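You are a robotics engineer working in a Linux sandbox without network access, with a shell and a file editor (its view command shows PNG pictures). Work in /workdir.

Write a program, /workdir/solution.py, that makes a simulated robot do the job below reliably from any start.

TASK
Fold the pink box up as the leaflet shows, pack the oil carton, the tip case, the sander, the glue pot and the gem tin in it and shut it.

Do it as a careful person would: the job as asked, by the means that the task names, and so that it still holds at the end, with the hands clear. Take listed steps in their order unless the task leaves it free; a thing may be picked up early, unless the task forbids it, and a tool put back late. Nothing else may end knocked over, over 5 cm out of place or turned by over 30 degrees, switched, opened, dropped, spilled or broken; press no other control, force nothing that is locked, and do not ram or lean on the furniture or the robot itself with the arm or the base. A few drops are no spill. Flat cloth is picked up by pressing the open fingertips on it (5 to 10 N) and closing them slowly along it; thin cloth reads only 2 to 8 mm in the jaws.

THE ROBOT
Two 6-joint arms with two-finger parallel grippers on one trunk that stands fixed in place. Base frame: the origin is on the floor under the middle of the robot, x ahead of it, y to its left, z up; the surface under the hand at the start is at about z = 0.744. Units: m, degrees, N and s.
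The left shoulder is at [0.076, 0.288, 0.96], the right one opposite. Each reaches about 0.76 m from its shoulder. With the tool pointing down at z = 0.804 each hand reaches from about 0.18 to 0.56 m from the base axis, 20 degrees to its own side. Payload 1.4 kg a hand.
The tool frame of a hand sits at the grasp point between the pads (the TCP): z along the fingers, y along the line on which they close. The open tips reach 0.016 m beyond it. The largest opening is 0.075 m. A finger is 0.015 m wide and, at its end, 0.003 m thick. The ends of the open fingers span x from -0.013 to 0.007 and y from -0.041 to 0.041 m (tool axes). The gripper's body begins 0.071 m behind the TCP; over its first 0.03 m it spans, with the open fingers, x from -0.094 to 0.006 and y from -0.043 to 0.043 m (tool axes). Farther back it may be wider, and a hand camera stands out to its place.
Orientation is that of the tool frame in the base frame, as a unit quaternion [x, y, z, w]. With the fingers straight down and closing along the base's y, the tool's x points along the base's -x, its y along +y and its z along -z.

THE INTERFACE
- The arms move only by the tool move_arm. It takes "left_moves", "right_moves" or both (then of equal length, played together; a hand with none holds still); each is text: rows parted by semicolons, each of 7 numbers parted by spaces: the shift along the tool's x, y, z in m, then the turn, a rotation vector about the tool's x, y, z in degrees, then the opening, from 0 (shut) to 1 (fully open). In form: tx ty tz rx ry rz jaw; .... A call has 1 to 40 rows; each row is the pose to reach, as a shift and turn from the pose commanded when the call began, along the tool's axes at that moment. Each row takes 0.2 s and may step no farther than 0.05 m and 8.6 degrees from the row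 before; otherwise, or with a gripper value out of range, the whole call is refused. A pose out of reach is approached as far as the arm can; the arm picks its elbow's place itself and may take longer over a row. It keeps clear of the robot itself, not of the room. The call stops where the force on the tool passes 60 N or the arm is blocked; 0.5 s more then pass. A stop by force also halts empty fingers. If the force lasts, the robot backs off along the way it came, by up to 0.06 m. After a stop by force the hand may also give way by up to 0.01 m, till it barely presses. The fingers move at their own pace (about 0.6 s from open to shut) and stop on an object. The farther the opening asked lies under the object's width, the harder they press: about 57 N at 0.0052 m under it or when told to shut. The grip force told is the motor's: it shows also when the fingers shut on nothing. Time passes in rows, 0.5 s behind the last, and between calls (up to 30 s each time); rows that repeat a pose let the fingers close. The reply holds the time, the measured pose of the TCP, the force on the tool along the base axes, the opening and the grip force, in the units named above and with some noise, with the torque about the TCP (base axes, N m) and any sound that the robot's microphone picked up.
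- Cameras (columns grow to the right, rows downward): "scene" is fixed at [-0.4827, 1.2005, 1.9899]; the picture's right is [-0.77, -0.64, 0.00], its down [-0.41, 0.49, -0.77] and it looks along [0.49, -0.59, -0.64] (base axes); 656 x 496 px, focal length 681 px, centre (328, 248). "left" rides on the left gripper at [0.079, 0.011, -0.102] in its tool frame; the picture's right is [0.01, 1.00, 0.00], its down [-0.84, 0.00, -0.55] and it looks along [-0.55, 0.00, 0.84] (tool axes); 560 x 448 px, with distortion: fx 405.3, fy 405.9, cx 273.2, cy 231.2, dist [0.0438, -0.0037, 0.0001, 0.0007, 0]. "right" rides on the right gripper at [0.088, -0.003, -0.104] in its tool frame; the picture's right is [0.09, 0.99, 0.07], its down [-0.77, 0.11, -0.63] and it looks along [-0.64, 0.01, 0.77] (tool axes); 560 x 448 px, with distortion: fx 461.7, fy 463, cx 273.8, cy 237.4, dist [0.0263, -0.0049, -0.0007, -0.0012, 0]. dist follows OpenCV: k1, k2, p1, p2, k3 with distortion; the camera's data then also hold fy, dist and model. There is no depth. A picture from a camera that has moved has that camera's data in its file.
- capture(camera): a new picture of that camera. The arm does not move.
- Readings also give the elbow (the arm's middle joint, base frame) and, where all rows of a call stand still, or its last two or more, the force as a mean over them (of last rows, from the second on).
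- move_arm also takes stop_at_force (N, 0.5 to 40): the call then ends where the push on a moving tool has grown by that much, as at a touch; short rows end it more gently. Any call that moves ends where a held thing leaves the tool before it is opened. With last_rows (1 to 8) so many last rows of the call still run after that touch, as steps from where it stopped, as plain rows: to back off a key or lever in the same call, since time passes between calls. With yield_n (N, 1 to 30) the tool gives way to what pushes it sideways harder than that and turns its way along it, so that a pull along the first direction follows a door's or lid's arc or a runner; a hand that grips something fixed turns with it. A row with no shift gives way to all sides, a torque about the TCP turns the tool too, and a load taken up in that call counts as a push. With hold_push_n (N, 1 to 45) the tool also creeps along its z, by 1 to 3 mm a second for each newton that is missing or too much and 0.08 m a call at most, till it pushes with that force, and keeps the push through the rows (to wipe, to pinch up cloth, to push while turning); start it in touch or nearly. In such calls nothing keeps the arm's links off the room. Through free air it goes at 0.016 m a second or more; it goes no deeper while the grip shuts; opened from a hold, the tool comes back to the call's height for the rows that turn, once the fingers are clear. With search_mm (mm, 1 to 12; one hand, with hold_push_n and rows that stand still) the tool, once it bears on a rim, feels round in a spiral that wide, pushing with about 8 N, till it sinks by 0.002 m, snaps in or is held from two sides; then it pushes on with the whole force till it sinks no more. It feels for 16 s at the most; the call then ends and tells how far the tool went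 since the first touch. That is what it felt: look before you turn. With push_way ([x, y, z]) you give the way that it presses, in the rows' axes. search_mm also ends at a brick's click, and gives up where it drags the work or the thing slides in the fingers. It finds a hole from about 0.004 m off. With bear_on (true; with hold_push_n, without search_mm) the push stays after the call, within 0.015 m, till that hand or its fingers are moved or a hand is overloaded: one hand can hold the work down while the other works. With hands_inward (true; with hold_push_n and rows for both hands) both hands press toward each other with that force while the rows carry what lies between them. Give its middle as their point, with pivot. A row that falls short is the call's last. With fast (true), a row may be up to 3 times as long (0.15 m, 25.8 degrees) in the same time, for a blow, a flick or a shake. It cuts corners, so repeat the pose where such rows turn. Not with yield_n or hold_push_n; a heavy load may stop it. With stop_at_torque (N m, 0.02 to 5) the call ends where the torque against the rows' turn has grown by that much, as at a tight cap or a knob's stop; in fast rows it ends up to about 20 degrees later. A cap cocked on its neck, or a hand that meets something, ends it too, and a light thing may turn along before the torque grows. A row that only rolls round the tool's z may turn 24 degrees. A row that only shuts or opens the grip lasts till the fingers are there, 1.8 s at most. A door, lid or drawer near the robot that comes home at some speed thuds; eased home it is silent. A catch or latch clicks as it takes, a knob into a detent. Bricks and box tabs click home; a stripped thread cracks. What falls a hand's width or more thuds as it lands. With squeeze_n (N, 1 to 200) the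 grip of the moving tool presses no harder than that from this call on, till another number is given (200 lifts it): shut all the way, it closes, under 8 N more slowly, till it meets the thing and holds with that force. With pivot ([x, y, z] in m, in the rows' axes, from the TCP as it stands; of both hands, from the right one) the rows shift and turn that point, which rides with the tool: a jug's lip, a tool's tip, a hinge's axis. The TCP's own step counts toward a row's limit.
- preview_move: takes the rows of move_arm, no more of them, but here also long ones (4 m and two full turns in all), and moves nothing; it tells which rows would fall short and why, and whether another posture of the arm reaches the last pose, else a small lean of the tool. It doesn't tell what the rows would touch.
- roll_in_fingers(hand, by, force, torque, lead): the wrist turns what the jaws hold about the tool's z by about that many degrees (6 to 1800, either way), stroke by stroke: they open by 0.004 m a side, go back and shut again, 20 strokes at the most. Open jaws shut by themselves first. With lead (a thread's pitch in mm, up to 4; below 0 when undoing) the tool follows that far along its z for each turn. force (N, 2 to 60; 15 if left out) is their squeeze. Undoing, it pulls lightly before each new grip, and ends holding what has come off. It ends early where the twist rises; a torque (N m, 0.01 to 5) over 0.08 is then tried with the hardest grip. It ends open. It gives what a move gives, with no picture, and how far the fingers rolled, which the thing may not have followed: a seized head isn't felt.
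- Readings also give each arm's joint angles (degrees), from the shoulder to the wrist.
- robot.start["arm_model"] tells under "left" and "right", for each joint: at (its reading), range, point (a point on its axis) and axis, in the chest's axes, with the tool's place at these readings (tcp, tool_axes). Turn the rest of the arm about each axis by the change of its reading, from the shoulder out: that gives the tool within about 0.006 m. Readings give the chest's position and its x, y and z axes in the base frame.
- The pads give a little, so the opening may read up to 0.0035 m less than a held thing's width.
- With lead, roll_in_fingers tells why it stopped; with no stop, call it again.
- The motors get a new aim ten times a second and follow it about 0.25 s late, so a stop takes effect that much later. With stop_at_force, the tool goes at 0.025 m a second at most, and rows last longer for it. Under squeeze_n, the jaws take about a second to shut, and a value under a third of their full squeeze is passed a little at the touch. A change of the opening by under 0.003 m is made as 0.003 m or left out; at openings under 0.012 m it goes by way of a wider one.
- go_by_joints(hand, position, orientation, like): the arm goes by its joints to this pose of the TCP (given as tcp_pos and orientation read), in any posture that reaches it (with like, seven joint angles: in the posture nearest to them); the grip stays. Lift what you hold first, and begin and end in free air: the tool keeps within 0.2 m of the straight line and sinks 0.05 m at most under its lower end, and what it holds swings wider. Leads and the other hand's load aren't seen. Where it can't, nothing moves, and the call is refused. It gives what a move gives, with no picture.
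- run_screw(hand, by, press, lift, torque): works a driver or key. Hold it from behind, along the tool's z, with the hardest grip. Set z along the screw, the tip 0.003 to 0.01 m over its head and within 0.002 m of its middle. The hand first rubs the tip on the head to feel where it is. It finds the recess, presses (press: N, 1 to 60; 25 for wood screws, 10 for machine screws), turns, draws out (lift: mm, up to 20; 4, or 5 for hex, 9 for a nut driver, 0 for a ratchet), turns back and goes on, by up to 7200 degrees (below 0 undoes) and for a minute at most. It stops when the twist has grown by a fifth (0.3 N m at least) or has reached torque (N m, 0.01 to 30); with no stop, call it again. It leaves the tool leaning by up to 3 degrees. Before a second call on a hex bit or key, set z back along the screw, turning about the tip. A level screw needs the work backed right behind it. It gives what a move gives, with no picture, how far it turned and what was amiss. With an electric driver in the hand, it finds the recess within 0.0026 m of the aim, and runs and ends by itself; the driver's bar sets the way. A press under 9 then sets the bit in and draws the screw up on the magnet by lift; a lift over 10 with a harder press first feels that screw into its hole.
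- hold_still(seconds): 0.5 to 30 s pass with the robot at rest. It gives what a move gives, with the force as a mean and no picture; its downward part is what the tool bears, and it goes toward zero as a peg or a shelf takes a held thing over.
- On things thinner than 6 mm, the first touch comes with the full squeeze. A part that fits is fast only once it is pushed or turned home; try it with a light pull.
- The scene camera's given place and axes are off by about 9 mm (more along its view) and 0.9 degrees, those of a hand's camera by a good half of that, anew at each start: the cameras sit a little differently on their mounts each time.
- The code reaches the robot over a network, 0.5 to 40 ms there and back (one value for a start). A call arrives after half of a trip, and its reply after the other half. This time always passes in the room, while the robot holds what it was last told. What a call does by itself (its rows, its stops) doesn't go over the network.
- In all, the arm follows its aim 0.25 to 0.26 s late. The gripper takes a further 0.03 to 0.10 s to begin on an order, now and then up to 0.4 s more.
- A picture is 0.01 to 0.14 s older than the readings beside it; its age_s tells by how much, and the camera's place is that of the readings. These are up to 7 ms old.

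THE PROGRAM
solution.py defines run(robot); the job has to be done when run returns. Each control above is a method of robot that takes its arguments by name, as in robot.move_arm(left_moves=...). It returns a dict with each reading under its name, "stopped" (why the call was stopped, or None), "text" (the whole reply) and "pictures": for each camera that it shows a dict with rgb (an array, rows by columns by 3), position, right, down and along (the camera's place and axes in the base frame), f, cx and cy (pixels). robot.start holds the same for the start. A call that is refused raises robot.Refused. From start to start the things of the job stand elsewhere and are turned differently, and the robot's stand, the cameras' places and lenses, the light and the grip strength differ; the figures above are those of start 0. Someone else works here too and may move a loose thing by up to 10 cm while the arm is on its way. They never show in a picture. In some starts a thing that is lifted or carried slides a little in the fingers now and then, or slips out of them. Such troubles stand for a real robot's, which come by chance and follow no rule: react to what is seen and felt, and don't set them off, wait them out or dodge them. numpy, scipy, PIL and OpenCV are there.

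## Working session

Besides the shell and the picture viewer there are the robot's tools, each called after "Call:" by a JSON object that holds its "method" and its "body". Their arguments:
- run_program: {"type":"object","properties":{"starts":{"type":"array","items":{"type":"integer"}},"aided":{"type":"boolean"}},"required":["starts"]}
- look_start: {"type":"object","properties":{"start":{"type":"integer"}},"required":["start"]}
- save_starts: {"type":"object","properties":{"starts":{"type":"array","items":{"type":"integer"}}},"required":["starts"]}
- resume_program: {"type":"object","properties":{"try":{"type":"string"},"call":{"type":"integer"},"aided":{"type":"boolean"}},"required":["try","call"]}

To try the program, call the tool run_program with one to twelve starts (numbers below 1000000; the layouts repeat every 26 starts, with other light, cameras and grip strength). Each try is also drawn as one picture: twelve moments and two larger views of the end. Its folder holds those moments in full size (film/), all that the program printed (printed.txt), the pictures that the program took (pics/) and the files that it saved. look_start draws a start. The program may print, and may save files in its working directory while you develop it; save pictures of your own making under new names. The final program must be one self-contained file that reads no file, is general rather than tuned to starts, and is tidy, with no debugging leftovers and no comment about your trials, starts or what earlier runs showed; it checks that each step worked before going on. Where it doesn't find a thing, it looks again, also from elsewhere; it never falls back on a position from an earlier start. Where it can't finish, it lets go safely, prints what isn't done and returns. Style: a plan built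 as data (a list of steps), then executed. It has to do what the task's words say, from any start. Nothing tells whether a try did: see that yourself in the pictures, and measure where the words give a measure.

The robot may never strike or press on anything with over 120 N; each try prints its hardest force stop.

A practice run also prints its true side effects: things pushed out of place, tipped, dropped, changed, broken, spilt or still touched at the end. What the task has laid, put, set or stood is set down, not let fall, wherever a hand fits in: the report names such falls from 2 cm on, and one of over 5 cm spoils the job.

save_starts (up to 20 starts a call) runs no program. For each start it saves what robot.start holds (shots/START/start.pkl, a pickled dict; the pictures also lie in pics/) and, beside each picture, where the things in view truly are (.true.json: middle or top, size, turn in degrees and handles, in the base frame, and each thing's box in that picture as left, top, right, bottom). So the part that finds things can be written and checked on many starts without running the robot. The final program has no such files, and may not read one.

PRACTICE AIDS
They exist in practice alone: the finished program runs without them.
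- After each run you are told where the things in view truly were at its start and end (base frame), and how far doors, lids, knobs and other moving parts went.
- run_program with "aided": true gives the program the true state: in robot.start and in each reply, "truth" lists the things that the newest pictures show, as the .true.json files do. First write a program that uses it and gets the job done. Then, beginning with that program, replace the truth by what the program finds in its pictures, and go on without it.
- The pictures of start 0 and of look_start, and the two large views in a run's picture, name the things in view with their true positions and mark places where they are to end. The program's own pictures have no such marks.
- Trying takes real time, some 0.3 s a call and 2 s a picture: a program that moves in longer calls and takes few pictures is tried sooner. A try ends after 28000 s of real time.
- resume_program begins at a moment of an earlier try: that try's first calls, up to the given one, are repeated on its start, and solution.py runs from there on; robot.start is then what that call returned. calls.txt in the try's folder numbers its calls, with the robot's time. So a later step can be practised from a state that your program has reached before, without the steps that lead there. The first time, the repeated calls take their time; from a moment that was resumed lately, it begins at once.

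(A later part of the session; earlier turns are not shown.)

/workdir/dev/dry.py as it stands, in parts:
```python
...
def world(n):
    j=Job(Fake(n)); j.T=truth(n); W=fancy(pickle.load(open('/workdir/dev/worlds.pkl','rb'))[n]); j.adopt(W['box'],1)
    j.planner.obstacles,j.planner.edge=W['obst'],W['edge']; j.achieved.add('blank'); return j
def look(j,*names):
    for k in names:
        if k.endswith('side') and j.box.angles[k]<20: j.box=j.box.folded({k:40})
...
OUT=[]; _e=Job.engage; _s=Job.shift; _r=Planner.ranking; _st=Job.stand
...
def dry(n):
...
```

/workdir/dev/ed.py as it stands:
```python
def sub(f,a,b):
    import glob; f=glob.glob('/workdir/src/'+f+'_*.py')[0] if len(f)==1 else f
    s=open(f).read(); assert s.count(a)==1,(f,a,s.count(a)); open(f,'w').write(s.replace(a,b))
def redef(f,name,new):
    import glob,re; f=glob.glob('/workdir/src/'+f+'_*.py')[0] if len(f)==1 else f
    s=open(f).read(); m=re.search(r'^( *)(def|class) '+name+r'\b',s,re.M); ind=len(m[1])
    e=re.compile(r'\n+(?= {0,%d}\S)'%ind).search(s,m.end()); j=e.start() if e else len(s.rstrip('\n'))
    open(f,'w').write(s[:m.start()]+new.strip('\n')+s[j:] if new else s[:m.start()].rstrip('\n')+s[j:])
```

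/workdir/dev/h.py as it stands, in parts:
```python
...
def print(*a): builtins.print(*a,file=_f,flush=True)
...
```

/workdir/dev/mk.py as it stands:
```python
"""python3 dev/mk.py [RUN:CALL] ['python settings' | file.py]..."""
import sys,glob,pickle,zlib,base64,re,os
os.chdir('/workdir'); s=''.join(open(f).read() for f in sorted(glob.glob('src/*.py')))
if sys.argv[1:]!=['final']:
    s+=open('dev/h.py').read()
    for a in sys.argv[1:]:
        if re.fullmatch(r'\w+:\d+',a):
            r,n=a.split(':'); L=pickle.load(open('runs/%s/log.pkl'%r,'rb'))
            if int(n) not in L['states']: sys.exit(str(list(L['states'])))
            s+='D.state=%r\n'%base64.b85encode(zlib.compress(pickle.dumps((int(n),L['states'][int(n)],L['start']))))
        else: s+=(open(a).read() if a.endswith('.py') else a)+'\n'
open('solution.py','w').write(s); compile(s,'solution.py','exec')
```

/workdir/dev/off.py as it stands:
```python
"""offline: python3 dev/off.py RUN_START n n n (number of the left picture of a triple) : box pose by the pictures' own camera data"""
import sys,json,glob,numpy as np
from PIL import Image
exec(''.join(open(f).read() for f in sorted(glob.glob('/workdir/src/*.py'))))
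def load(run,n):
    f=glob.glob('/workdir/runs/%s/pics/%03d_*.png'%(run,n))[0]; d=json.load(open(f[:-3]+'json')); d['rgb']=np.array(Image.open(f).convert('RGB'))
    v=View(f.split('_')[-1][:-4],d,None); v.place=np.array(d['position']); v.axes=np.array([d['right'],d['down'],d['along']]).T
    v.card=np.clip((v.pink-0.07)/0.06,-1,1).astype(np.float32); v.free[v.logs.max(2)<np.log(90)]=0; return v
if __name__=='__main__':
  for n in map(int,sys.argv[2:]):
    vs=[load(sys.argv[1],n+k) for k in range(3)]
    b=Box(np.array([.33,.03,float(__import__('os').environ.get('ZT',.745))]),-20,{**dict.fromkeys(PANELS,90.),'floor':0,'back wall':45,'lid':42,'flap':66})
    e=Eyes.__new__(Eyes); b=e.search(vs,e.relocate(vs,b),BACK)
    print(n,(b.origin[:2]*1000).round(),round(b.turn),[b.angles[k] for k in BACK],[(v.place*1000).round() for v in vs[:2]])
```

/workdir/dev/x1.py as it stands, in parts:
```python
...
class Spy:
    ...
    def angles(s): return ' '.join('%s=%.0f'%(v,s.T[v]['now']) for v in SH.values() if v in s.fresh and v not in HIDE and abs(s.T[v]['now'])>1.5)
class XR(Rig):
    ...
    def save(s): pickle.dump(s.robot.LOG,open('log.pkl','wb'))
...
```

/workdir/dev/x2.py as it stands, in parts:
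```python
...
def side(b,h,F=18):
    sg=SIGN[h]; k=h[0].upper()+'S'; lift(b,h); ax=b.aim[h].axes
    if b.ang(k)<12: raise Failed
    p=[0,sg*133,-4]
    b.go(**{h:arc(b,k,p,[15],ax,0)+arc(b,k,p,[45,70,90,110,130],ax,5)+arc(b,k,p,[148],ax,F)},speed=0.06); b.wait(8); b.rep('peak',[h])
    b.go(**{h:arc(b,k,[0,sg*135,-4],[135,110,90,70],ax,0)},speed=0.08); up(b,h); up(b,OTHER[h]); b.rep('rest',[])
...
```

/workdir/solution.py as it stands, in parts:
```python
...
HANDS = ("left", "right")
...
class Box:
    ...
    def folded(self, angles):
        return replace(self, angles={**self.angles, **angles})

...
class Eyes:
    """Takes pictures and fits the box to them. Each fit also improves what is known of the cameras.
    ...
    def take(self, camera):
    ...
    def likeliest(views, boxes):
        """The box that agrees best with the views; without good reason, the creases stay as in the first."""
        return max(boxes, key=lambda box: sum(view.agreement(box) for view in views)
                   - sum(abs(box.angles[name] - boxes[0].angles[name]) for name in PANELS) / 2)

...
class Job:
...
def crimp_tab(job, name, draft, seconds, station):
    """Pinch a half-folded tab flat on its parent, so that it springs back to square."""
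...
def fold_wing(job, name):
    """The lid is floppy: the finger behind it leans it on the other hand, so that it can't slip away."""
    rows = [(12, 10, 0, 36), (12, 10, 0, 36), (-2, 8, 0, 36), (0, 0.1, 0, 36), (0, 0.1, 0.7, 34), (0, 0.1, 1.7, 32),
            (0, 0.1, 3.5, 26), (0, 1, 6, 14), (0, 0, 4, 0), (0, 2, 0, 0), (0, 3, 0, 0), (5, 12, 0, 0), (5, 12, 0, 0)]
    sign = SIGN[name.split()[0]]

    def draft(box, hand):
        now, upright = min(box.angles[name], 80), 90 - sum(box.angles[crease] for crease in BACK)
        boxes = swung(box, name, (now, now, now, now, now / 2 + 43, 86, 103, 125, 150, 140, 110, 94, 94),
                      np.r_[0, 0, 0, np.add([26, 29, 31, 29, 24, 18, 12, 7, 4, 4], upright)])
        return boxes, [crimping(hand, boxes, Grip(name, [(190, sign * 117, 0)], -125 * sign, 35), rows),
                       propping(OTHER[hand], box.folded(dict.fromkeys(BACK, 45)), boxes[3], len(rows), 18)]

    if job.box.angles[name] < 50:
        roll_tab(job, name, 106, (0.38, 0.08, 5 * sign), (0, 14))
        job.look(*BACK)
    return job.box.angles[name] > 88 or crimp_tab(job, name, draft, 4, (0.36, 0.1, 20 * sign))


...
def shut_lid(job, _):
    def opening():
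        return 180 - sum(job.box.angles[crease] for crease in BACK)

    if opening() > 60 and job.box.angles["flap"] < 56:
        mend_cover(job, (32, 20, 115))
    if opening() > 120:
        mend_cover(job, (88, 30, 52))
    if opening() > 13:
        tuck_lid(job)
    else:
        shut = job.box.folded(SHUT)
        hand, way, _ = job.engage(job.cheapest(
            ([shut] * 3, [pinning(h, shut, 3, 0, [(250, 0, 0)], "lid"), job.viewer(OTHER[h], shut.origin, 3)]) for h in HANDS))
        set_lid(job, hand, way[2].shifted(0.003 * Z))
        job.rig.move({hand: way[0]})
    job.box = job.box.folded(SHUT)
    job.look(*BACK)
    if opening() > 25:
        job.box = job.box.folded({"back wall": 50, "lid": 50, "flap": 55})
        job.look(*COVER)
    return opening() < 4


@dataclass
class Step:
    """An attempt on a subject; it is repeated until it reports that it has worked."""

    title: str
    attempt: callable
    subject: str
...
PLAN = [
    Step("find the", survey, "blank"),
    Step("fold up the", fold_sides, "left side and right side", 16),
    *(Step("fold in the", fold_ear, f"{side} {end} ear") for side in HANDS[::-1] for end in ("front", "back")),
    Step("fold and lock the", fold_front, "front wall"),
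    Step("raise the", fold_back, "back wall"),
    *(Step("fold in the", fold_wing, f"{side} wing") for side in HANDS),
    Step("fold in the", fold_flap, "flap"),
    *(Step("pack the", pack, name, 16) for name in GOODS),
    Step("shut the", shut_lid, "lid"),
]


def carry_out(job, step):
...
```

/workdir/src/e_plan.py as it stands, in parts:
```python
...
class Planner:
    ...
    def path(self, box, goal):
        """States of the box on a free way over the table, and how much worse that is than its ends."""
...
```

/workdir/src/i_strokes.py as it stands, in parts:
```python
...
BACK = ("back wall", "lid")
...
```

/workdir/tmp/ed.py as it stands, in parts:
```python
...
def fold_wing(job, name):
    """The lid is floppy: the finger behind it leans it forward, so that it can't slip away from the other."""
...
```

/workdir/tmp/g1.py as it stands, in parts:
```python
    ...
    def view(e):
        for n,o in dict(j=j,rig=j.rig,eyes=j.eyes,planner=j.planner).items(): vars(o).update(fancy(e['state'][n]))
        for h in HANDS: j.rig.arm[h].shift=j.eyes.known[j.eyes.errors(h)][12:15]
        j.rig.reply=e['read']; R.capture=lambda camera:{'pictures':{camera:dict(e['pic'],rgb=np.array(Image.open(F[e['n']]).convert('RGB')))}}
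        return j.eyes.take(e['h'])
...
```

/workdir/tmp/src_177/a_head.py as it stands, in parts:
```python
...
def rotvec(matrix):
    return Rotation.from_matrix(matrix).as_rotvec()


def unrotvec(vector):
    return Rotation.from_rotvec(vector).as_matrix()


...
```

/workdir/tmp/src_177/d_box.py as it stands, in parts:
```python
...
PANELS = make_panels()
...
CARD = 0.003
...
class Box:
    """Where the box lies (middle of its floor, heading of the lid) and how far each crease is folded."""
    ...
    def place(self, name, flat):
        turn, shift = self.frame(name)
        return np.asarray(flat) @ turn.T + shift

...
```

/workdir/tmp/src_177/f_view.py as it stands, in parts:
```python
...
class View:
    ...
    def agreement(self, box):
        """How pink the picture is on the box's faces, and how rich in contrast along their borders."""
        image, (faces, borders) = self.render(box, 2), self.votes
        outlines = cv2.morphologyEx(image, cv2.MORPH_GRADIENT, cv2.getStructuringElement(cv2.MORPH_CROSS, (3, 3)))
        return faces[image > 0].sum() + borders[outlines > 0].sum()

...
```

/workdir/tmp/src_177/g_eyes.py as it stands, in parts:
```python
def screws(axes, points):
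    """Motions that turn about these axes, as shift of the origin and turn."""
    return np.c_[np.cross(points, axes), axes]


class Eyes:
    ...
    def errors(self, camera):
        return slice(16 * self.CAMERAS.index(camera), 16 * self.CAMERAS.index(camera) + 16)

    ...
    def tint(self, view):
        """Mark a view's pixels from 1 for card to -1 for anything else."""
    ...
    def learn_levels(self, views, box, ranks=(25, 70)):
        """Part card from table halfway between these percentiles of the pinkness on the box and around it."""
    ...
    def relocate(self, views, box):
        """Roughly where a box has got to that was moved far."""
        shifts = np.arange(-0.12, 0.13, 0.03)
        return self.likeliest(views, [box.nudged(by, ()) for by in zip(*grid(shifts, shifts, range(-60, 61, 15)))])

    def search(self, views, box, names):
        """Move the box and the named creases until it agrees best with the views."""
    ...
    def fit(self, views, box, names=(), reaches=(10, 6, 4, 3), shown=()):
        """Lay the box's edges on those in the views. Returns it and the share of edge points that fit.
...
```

View /workdir/tmp/a.png

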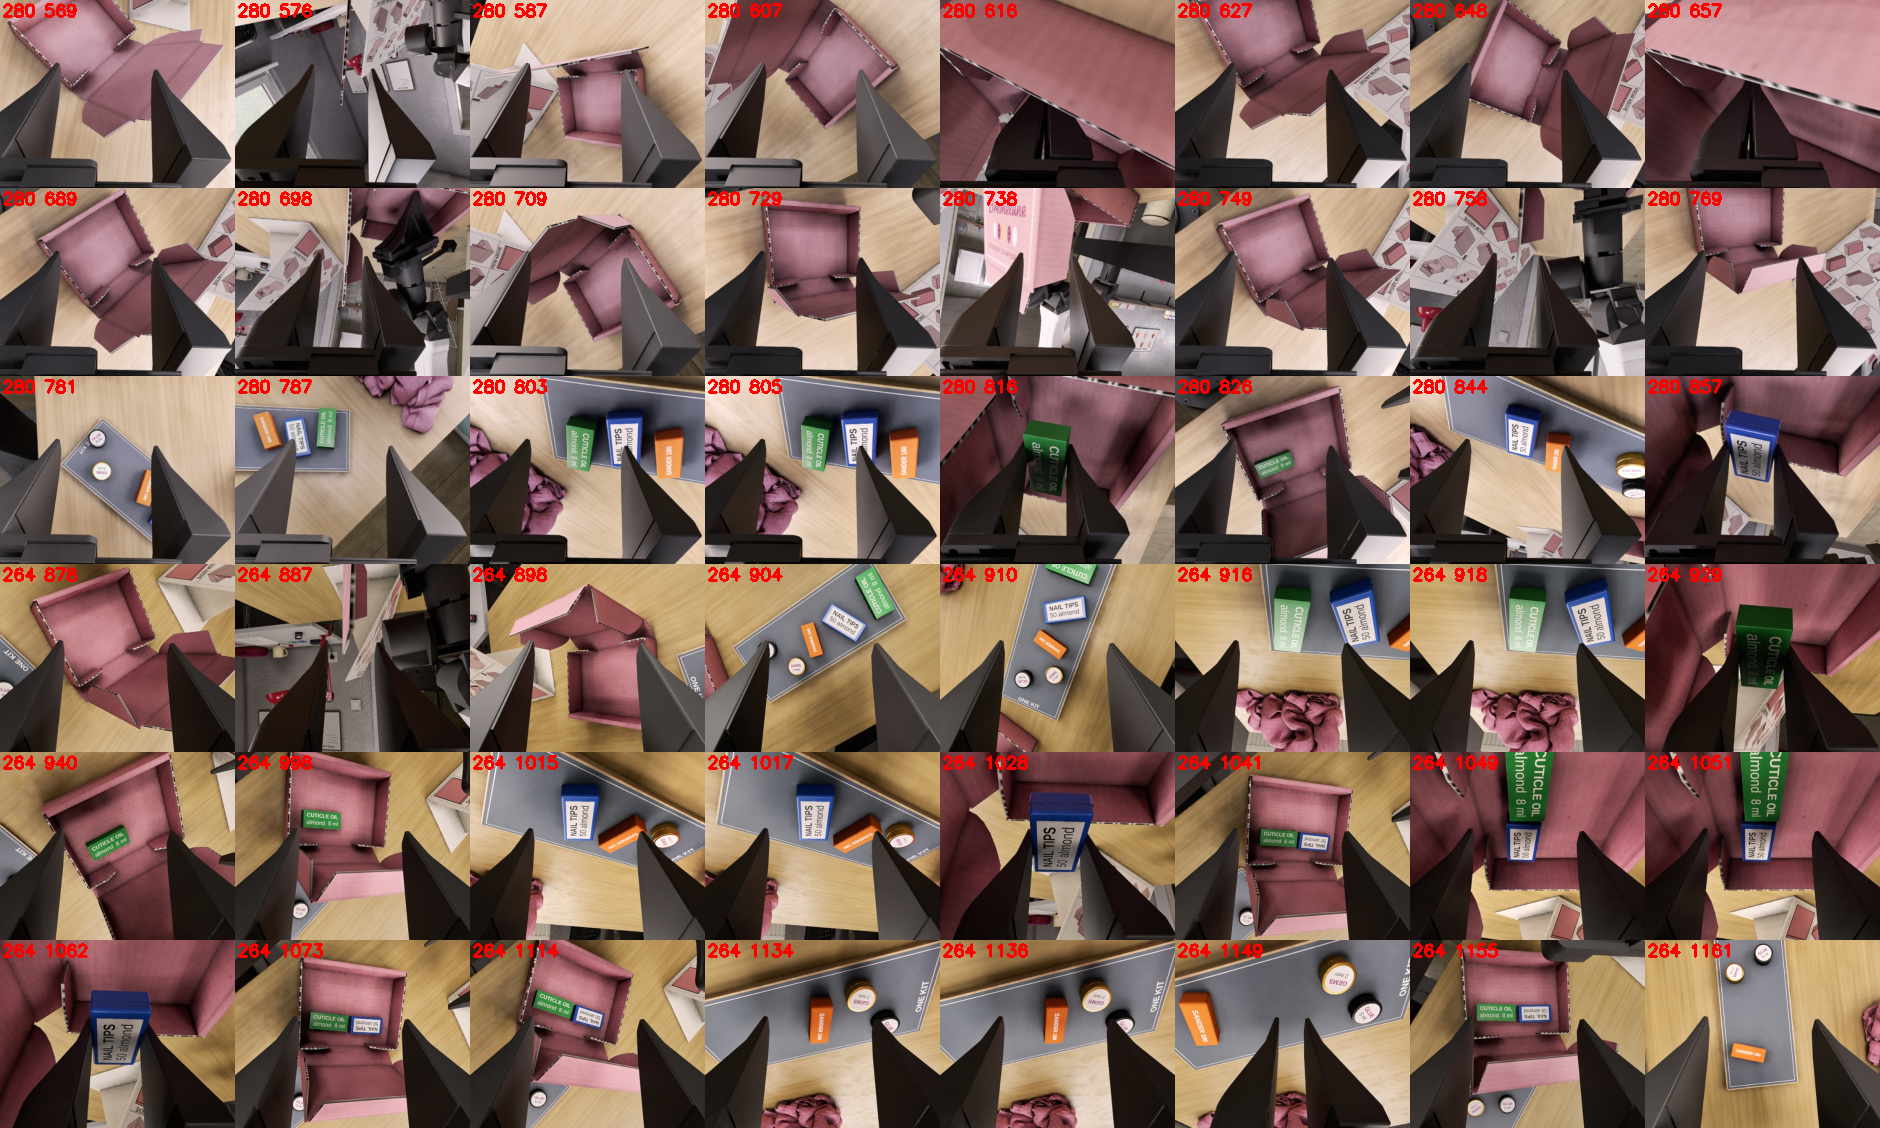

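```bash
cd /workdir && cmp solution.py tmp/final_177.py && echo same; grep -n -i "wing" runs/172_start22[1-6]/printed.txt | cut -c1-220 | head -30; head -c 1500 runs/172_start223/printed.txt; echo; grep hold_still runs/178_start280/calls.txt | head -14; grep hold_still runs/178_start260/calls.txt; sed -n 600,700p runs/178_start280/calls.txt | awk '{printf "%s:%s ", $1, substr($4,1,4)}'
```

```text
same

143 155.7 s hold_still
210 248.3 s hold_still
228 281.2 s hold_still
285 357.2 s hold_still
321 413.2 s hold_still
357 465.1 s hold_still
532 688.0 s hold_still
550 720.4 s hold_still
590 782.3 s hold_still
672 902.7 s hold_still
732 1007.8 s hold_still
961 1321.4 s hold_still
973 1374.8 s hold_still
974 1405.4 s hold_still
110 107.2 s hold_still
136 146.5 s hold_still
178 198.5 s hold_still
215 251.9 s hold_still
253 309.0 s hold_still
289 364.7 s hold_still
434 584.3 s hold_still
452 615.9 s hold_still
490 677.7 s hold_still
570 796.2 s hold_still
628 899.7 s hold_still
846 1194.3 s hold_still
861 1250.7 s hold_still
862 1281.2 s hold_still
600:prev 601:prev 602:prev 603:prev 604:prev 605:prev 606:prev 607:prev 608:prev 609:prev 610:move 611:move 612:move 613:move 614:prev 615:prev 616:move 617:capt 618:capt 619:capt 620:prev 621:prev 622:prev 623:prev 624:move 625:move 626:capt 627:capt 628:capt 629:move 630:move 631:move 632:move 633:move 634:prev 635:prev 636:move 637:capt 638:capt 639:capt 640:prev 641:prev 642:prev 643:prev 644:prev 645:prev 646:prev 647:prev 648:prev 649:prev 650:prev 651:move 652:move 653:move 654:move 655:prev 656:prev 657:move 658:capt 659:capt 660:capt 661:prev 662:prev 663:prev 664:prev 665:move 666:move 667:capt 668:capt 669:capt 670:move 671:move 672:hold 673:move 674:move 675:prev 676:prev 677:move 678:capt 679:capt 680:capt 681:prev 682:prev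 683:prev 684:prev 685:prev 686:prev 687:prev 688:prev 689:prev 690:prev 691:move 692:move 693:move 694:move 695:prev 696:prev 697:move 698:capt 699:capt 700:capt 
```

Call:
{"method": "save_starts", "body": {"starts": [0]}}

```text
shots/0: start.pkl, pics/000_scene.true.json, pics/000_right.true.json, pics/000_left.true.json
```

```bash
cd /workdir && cat > tmp/w2.py <<'E'
import os,sys; os.environ['OMP_NUM_THREADS']=os.environ['OPENBLAS_NUM_THREADS']='1'
sys.path.insert(0,'dev')
from off import *
import glob, multiprocessing as mp
cv2.setNumThreads(1)
class E(Eyes):
    def __init__(s,vs,z):
        s.mount={v.camera:(v.place.copy(),unrotvec(rotvec(v.axes))) for v in vs}
        s.known=np.r_[np.zeros(48),z-CARD/2]; H=np.r_[[1e-3]*6,[.008]*3,[.05]*3,[.001]*3,.5]
        s.weights=np.diag(np.r_[H,H,s.SCENE_ERRORS,.001]**-2.); s.SURE=9; s.level={}
    def seat(s,view,errors):
        shift,turn=s.mount[view.camera]
        view.place,view.axes=errors[12:15]+shift+errors[6:9],unrotvec(errors[9:12])@turn
        return np.vstack([np.zeros((6,6)),np.eye(3,6),screws(np.eye(3),view.place),np.eye(3,6)])
ZS={280:.737,281:.748,259:.751,260:.746,261:.737,262:.741,263:.749,264:.734,265:.742,266:.749,267:.743,268:.749}
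def one(s):
    run=f'178_start{s}'; L=[l.split() for l in open(f'runs/{run}/calls.txt') if l[0].isdigit()]
    pics=sorted((int(f.split('/')[-1].split('_')[0]),f.split('_')[-1][:-4]) for f in glob.glob(f'runs/{run}/pics/*.png')); pics=[p for p in pics if p[0]]
    holds=[k for k,l in enumerate(L) if 'hold_still' in l]; out=[s]
    for h,name,ang in ((9,'left wing',{'right wing':0}),(10,'right wing',{})):
        c=sum('capture' in l for l in L[:holds[h]]); n=pics[c-6][0]
        vs=[load(run,n+k) for k in range(3)]; e=E(vs,ZS[s])
        for v in vs: e.tint(v)
        b=Box(np.array([.37,.1,ZS[s]]),0,{**dict.fromkeys(PANELS,90.),'floor':0,'back wall':49,'lid':43,'flap':0,**ang})
        b=e.search(vs,e.relocate(vs,b),BACK)
        for _ in range(2):
            for v in vs[:2]:
                for st in (.04,.02,.01,.005):
                    for ax in np.eye(3):
                        a0=v.axes; sc=[]
                        for d in (0,1,-1): v.axes=a0@unrotvec(ax*d*st); sc.append(v.agreement(b))
                        v.axes=a0@unrotvec(ax*(0,1,-1)[int(np.argmax(sc))]*st)
            b=e.search(vs,b,BACK)
        e=E(vs,ZS[s]); e.learn_levels(vs,b)
        names=sorted({*BACK,name,'left wing'})
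        b1,sh=e.fit(vs,b,names,(15,10,6,4,3)); e=E(vs,ZS[s])
        b2=e.search(vs,b1,(*BACK,name)); b3,sh3=e.fit(vs,b2,names)
        out.append('%s pic%d fit %.0f(%.2f) search %.0f fit %.0f(%.2f)'%(name[0],n,b1.angles[name],sh,b2.angles[name],b3.angles[name],sh3)+(' LW %.0f'%b3.angles['left wing'])*(h==10))
    print(*out,sep=' | ',flush=True)
mp.Pool(2).map(one,list(ZS),1)
E
time timeout 150 python3 tmp/w2.py
```

```text
280 | l pic688 fit 94(0.82) search 92 fit 94(0.82) | r pic748 fit 95(0.85) search 93 fit 95(0.85) LW 83
281 | l pic583 fit 103(0.74) search 0 fit 2(0.86) | r pic662 fit 91(0.62) search 7 fit 5(0.74) LW 86
259 | l pic638 fit 97(0.80) search 95 fit 97(0.80) | r pic696 fit 93(0.87) search 93 fit 93(0.88) LW 96
260 | l pic586 fit 94(0.81) search 94 fit 94(0.81) | r pic646 fit 95(0.86) search 95 fit 95(0.87) LW 94
261 | l pic610 fit 97(0.71) search 95 fit 97(0.71) | r pic666 fit 95(0.82) search 95 fit 95(0.83) LW 97
262 | l pic612 fit 95(0.79) search 91 fit 95(0.80) | r pic674 fit 89(0.85) search 40 fit 48(0.78) LW 95
263 | l pic649 fit 94(0.74) search 94 fit 94(0.71) | r pic707 fit 93(0.75) search 93 fit 94(0.85) LW 96
264 | l pic787 fit 66(0.75) search 60 fit 65(0.78) | r pic877 fit 94(0.75) search 92 fit 94(0.76) LW 64
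265 | l pic646 fit 95(0.76) search 93 fit 94(0.76) | r pic706 fit 92(0.81) search 90 fit 92(0.81) LW 96
266 | l pic668 fit 96(0.75) search 94 fit 96(0.75) | r pic729 fit 94(0.78) search 93 fit 94(0.77) LW 89
268 | l pic702 fit 94(0.84) search 94 fit 94(0.85) | r pic789 fit 99(0.83) search 99 fit 100(0.84) LW 94
267 | l pic667 fit 94(0.85) search 95 fit 95(0.84) | r pic727 fit 94(0.80) search 92 fit 94(0.81) LW 97
real	1m11.423s
user	2m19.859s
sys	0m0.317s
```

```bash
cd /workdir && python3 - <<'E'
import sys; sys.path.insert(0,'dev')
from ed import *
sub('k','''    return job.box.angles[name] > 88 or crimp_tab(job, name, draft, 4, (0.36, 0.1, 20 * sign))
''','''    if job.box.angles[name] <= 88:
        crimp_tab(job, name, draft, 4, (0.36, 0.1, 20 * sign))
    return job.box.angles[name] > 80


def check_wing(job, subject):
    """A wing that has been bent back would land on the side's edge, so it is folded again."""
    name = subject.split("'")[0]
    job.look()
    square = job.box.angles[name] > 84
    if not square:
        fold_wing(job, name)
    return square
''')
sub('m','''    return opening() < 4
''','''    return opening() < 4


def check_shut(job, _):
    """Neither wing may stick out over its side."""
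    views, wings = [job.eyes.take(camera) for camera in Eyes.CAMERAS], [f"{side} wing" for side in HANDS]
    tucked = job.box.folded(dict.fromkeys(wings, 90))
    return job.eyes.likeliest(views, [tucked] + [tucked.folded({wing: 0}) for wing in wings]) is tucked
''')
sub('z','''    Step("fold in the", fold_flap, "flap"),
''','''    *(Step("check the", check_wing, f"{side} wing's angle") for side in HANDS),
    Step("fold in the", fold_flap, "flap"),
''')
sub('z','''    Step("shut the", shut_lid, "lid"),
''','''    Step("shut the", shut_lid, "lid"),
    Step("have both wings inside the", check_shut, "shut box", 2),
''')
E
python3 dev/mk.py final; diff tmp/final_177.py solution.py
cat > tmp/w3.py <<'E'
import sys; sys.argv=['x']
exec(open('/workdir/dev/dry.py').read())
j=world(20); j.achieved|={'front wall'}
j.box=Box(np.array([.36,.1,j.box.origin[2]]),-20,{**dict.fromkeys(PANELS,90.),'floor':0,'back wall':49,'lid':43,'flap':0,'left wing':77})
for st in PLAN:
    if 'angle' in st.subject: print(st.subject,carry_out(j,st),j.box.angles['left wing'],OUT)
print(check_shut(j,''))
E
timeout 60 python3 tmp/w3.py; python3 -c "import solution; print(len(solution.PLAN))"; cp solution.py tmp/final_179.py
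```

```text
1785c1785,1797
<     return job.box.angles[name] > 88 or crimp_tab(job, name, draft, 4, (0.36, 0.1, 20 * sign))
---
>     if job.box.angles[name] <= 88:
>         crimp_tab(job, name, draft, 4, (0.36, 0.1, 20 * sign))
>     return job.box.angles[name] > 80
> 
> 
> def check_wing(job, subject):
>     """A wing that has been bent back would land on the side's edge, so it is folded again."""
>     name = subject.split("'")[0]
>     job.look()
>     square = job.box.angles[name] > 84
>     if not square:
>         fold_wing(job, name)
>     return square
2270a2283,2289
> def check_shut(job, _):
>     """Neither wing may stick out over its side."""
>     views, wings = [job.eyes.take(camera) for camera in Eyes.CAMERAS], [f"{side} wing" for side in HANDS]
>     tucked = job.box.folded(dict.fromkeys(wings, 90))
>     return job.eyes.likeliest(views, [tucked] + [tucked.folded({wing: 0}) for wing in wings]) is tucked
> 
> 
2287a2307
>     *(Step("check the", check_wing, f"{side} wing's angle") for side in HANDS),
2290a2311
>     Step("have both wings inside the", check_shut, "shut box", 2),
left wing's angle True 90 ['[36,10,20', 'l0.2]', 'l0.1']
right wing's angle True 90 ['[36,10,20', 'l0.2]', 'l0.1']
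False
20
```

Call:
{"method": "run_program", "body": {"starts": [280,269]}}

```text
start 280: the program ran to its end; ended at 1363 s after 1000 calls; force stops 0; side effects: none; picture: runs/180_start280/film.png
truly, at the start (base frame, m): pink box middle [0.435, 0.09, 0.737], turned -7.0 degrees; oil carton middle [0.505, -0.335, 0.754], turned 31.0 degrees; pink box inside top [0.435, 0.092, 0.739], turned -7.0 degrees; tip case middle [0.46, -0.302, 0.753], turned -134.0 degrees; sander middle [0.438, -0.253, 0.755], turned -125.0 degrees; glue pot middle [0.372, -0.139, 0.754], turned 21.0 degrees; gem tin middle [0.363, -0.2, 0.754], turned 162.0 degrees; pink box left front ear middle [0.303, 0.003, 0.737], turned to -0.0 degrees (shut 90.0, open 0.0); pink box left side middle [0.315, 0.105, 0.737], turned to 0.0 degrees (shut 90.0, open 0.0); pink box left back ear middle [0.327, 0.204, 0.737], turned to 0.0 degrees (shut 90.0, open 0.0); pink box front wall middle [0.423, -0.01, 0.737], turned to -0.0 degrees (shut 90.0, open 0.0); pink box wall top middle [0.42, -0.037, 0.737], turned to -0.0 degrees (shut 90.0, open 0.0); pink box inner wall middle [0.417, -0.064, 0.737], turned to -0.0 degrees (shut 90.0, open 0.0); pink box back wall middle [0.447, 0.19, 0.737], turned to -0.0 degrees (shut 90.0, open 0.0); pink box left lid wing middle [0.349, 0.301, 0.737], turned to 0.0 degrees (shut 90.0, open 0.0); pink box right front ear middle [0.543, -0.026, 0.737], turned to -0.0 degrees (shut 90.0, open 0.0)
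truly, at the end (base frame, m): pink box middle [0.371, 0.099, 0.737], turned -22.0 degrees; pink box wall top middle [0.344, 0.031, 0.786], turned to 84.1 degrees (shut 90.0, open 0.0); pink box lid middle [0.374, 0.106, 0.786], turned to 91.9 degrees (shut 90.0, open 0.0); pink box lid flap middle [0.347, 0.039, 0.768], turned to 87.6 degrees (shut 90.0, open 0.0); pink box inner wall middle [0.346, 0.035, 0.762], turned to 95.0 degrees (shut 90.0, open 0.0); pink box front wall middle [0.343, 0.028, 0.761], turned to 89.4 degrees (shut 90.0, open 0.0); pink box left back ear middle [0.334, 0.193, 0.761], turned to 89.5 degrees (shut 90.0, open 0.0); pink box left lid wing middle [0.286, 0.137, 0.768], turned to 88.3 degrees (shut 90.0, open 0.0); pink box back wall middle [0.4, 0.172, 0.761], turned to 87.3 degrees (shut 90.0, open 0.0); pink box left side middle [0.282, 0.135, 0.761], turned to 90.5 degrees (shut 90.0, open 0.0); pink box right lid wing middle [0.458, 0.069, 0.768], turned to 89.6 degrees (shut 90.0, open 0.0); pink box right side middle [0.46, 0.064, 0.761], turned to 91.5 degrees (shut 90.0, open 0.0); kit goods board middle [0.416, -0.271, 0.741], turned -139.0 degrees; leaflet middle [0.702, 0.427, 0.868], turned -86.0 degrees
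truly, parts that move: pink box left front ear turns from 90 (shut) to 0 (open) degrees: -0 at the start, -22.5 to 172 on the way, 89.6 at the end; pink box left side turns from 90 (shut) to 0 (open) degrees: 0 at the start, 0 to 144.2 on the way, 90.5 at the end; pink box left back ear turns from 90 (shut) to 0 (open) degrees: 0 at the start, -22.5 to 172 on the way, 89.5 at the end; pink box front wall turns from 90 (shut) to 0 (open) degrees: -0 at the start, -0 to 91.3 on the way, 89.4 at the end; pink box wall top turns from 90 (shut) to 0 (open) degrees: -0 at the start, -0 to 89.3 on the way, 84.1 at the end; pink box inner wall turns from 90 (shut) to 0 (open) degrees: -0 at the start, -0 to 121.4 on the way, 95 at the end; pink box back wall turns from 90 (shut) to 0 (open) degrees: -0 at the start, -0.7 to 90.2 on the way, 87.3 at the end; pink box left lid wing turns from 90 (shut) to 0 (open) degrees: 0 at the start, 0 to 172 on the way, 88.3 at the end
The box is folded, packed and shut.

start 269: the program ran to its end; ended at 1353 s after 974 calls; force stops 0; side effects: none; picture: runs/180_start269/film.png
truly, at the start (base frame, m): pink box middle [0.435, 0.111, 0.733], turned -93.0 degrees; oil carton middle [0.59, -0.158, 0.75], turned 111.0 degrees; pink box inside top [0.436, 0.111, 0.734], turned -93.0 degrees; tip case middle [0.511, -0.152, 0.749], turned 88.0 degrees; sander middle [0.46, -0.131, 0.749], turned 105.0 degrees; glue pot middle [0.414, -0.155, 0.749], turned -68.0 degrees; gem tin middle [0.382, -0.063, 0.749], turned -90.0 degrees; kit goods board middle [0.475, -0.141, 0.736], turned -111.0 degrees; pink box wall top middle [0.307, 0.118, 0.733], turned to -0.0 degrees (shut 90.0, open 0.0); pink box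 front wall middle [0.334, 0.117, 0.733], turned to -0.0 degrees (shut 90.0, open 0.0); pink box inner wall middle [0.28, 0.119, 0.733], turned to 0.0 degrees (shut 90.0, open 0.0); pink box right front ear middle [0.326, -0.004, 0.733], turned to -0.0 degrees (shut 90.0, open 0.0); pink box left front ear middle [0.339, 0.237, 0.733], turned to -0.0 degrees (shut 90.0, open 0.0); pink box right side middle [0.428, -0.009, 0.733], turned to 0.0 degrees (shut 90.0, open 0.0); pink box left side middle [0.441, 0.232, 0.733], turned to 0.0 degrees (shut 90.0, open 0.0); pink box right back ear middle [0.528, -0.015, 0.733], turned to 0.0 degrees (shut 90.0, open 0.0)
truly, at the end (base frame, m): pink box middle [0.358, 0.093, 0.733], turned -21.0 degrees; pink box wall top middle [0.332, 0.024, 0.781], turned to 89.6 degrees (shut 90.0, open 0.0); pink box lid middle [0.361, 0.1, 0.783], turned to 90.9 degrees (shut 90.0, open 0.0); pink box lid flap middle [0.335, 0.032, 0.766], turned to 88.4 degrees (shut 90.0, open 0.0); pink box inner wall middle [0.333, 0.028, 0.757], turned to 89.6 degrees (shut 90.0, open 0.0); pink box front wall middle [0.33, 0.021, 0.757], turned to 89.4 degrees (shut 90.0, open 0.0); pink box left back ear middle [0.319, 0.187, 0.757], turned to 89.4 degrees (shut 90.0, open 0.0); pink box left lid wing middle [0.274, 0.129, 0.765], turned to 92.5 degrees (shut 90.0, open 0.0); pink box back wall middle [0.386, 0.166, 0.757], turned to 87.3 degrees (shut 90.0, open 0.0); pink box left side middle [0.268, 0.128, 0.757], turned to 89.8 degrees (shut 90.0, open 0.0); pink box right lid wing middle [0.443, 0.065, 0.765], turned to 98.7 degrees (shut 90.0, open 0.0); pink box right side middle [0.448, 0.059, 0.757], turned to 90.3 degrees (shut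 90.0, open 0.0); kit goods board middle [0.473, -0.143, 0.736], turned -110.0 degrees
truly, parts that move: pink box wall top turns from 90 (shut) to 0 (open) degrees: -0 at the start, -0 to 97.6 on the way, 89.6 at the end; pink box front wall turns from 90 (shut) to 0 (open) degrees: -0 at the start, -0 to 91.1 on the way, 89.4 at the end; pink box inner wall turns from 90 (shut) to 0 (open) degrees: 0 at the start, 0 to 119.4 on the way, 89.6 at the end; pink box right front ear turns from 90 (shut) to 0 (open) degrees: -0 at the start, -25.9 to 172 on the way, 89.6 at the end; pink box left front ear turns from 90 (shut) to 0 (open) degrees: -0 at the start, -25.3 to 172 on the way, 89.6 at the end; pink box right side turns from 90 (shut) to 0 (open) degrees: 0 at the start, 0 to 145.5 on the way, 90.3 at the end; pink box left side turns from 90 (shut) to 0 (open) degrees: 0 at the start, 0 to 145.3 on the way, 89.8 at the end; pink box right back ear turns from 90 (shut) to 0 (open) degrees: 0 at the start, -25.9 to 172 on the way, 89.4 at the end
The box is folded, packed and shut.
```

```bash
cd /workdir && cmp solution.py runs/180_start269/solution.py && echo "solution.py is the file last run"; python3 - <<'E'
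import glob,numpy as np,cv2
from PIL import Image
T=[]
num=lambda f:int(f.split('/')[-1].split('_')[0])
for s in (280,269):
    d=f'runs/180_start{s}'
    L=[l for l in open(d+'/calls.txt') if l[0].isdigit()]
    H=[k for k,l in enumerate(L) if 'hold_still' in l]
    print(s,len(H),'picture triples between right wing roll and flap roll:',sum('capture' in l for l in L[H[-5]:H[-4]])//3)
    R=sorted(glob.glob(d+'/pics/*_right.png'),key=num); Lf=sorted(glob.glob(d+'/pics/*_left.png'),key=num)
    for f in (R[-2],R[-1],Lf[-1],sorted(glob.glob(d+'/film/*'))[-1]):
        im=cv2.resize(np.array(Image.open(f).convert('RGB')),(420,336),interpolation=cv2.INTER_AREA)
        cv2.putText(im,f'{s} '+f.split('/')[-1],(2,16),0,.6,(255,0,0),2);T.append(im)
Image.fromarray(np.vstack([np.hstack(T[:4]),np.hstack(T[4:])])).save('tmp/a.png')
E
```

```text
solution.py is the file last run
280 14 picture triples between right wing roll and flap roll: 7
269 14 picture triples between right wing roll and flap roll: 7
```

View /workdir/tmp/a.png

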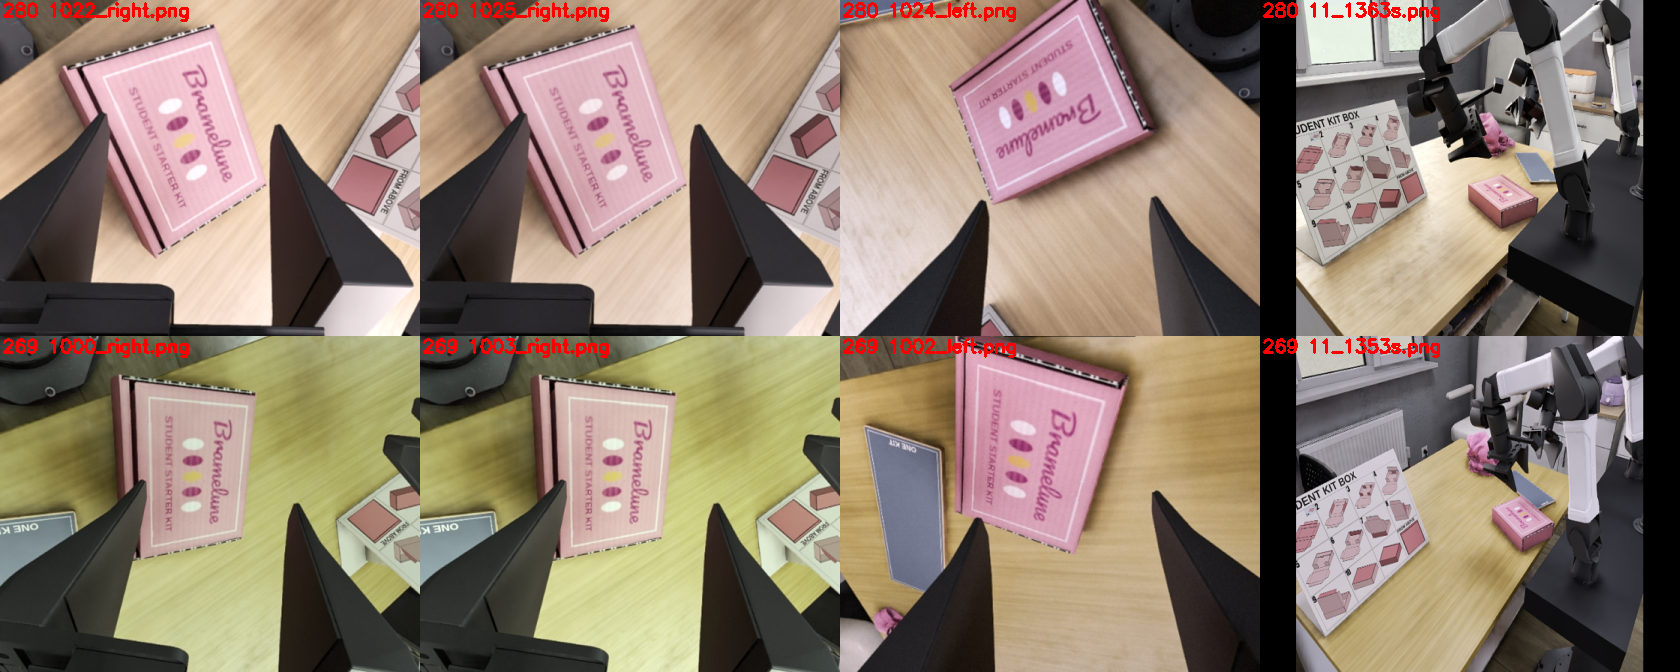

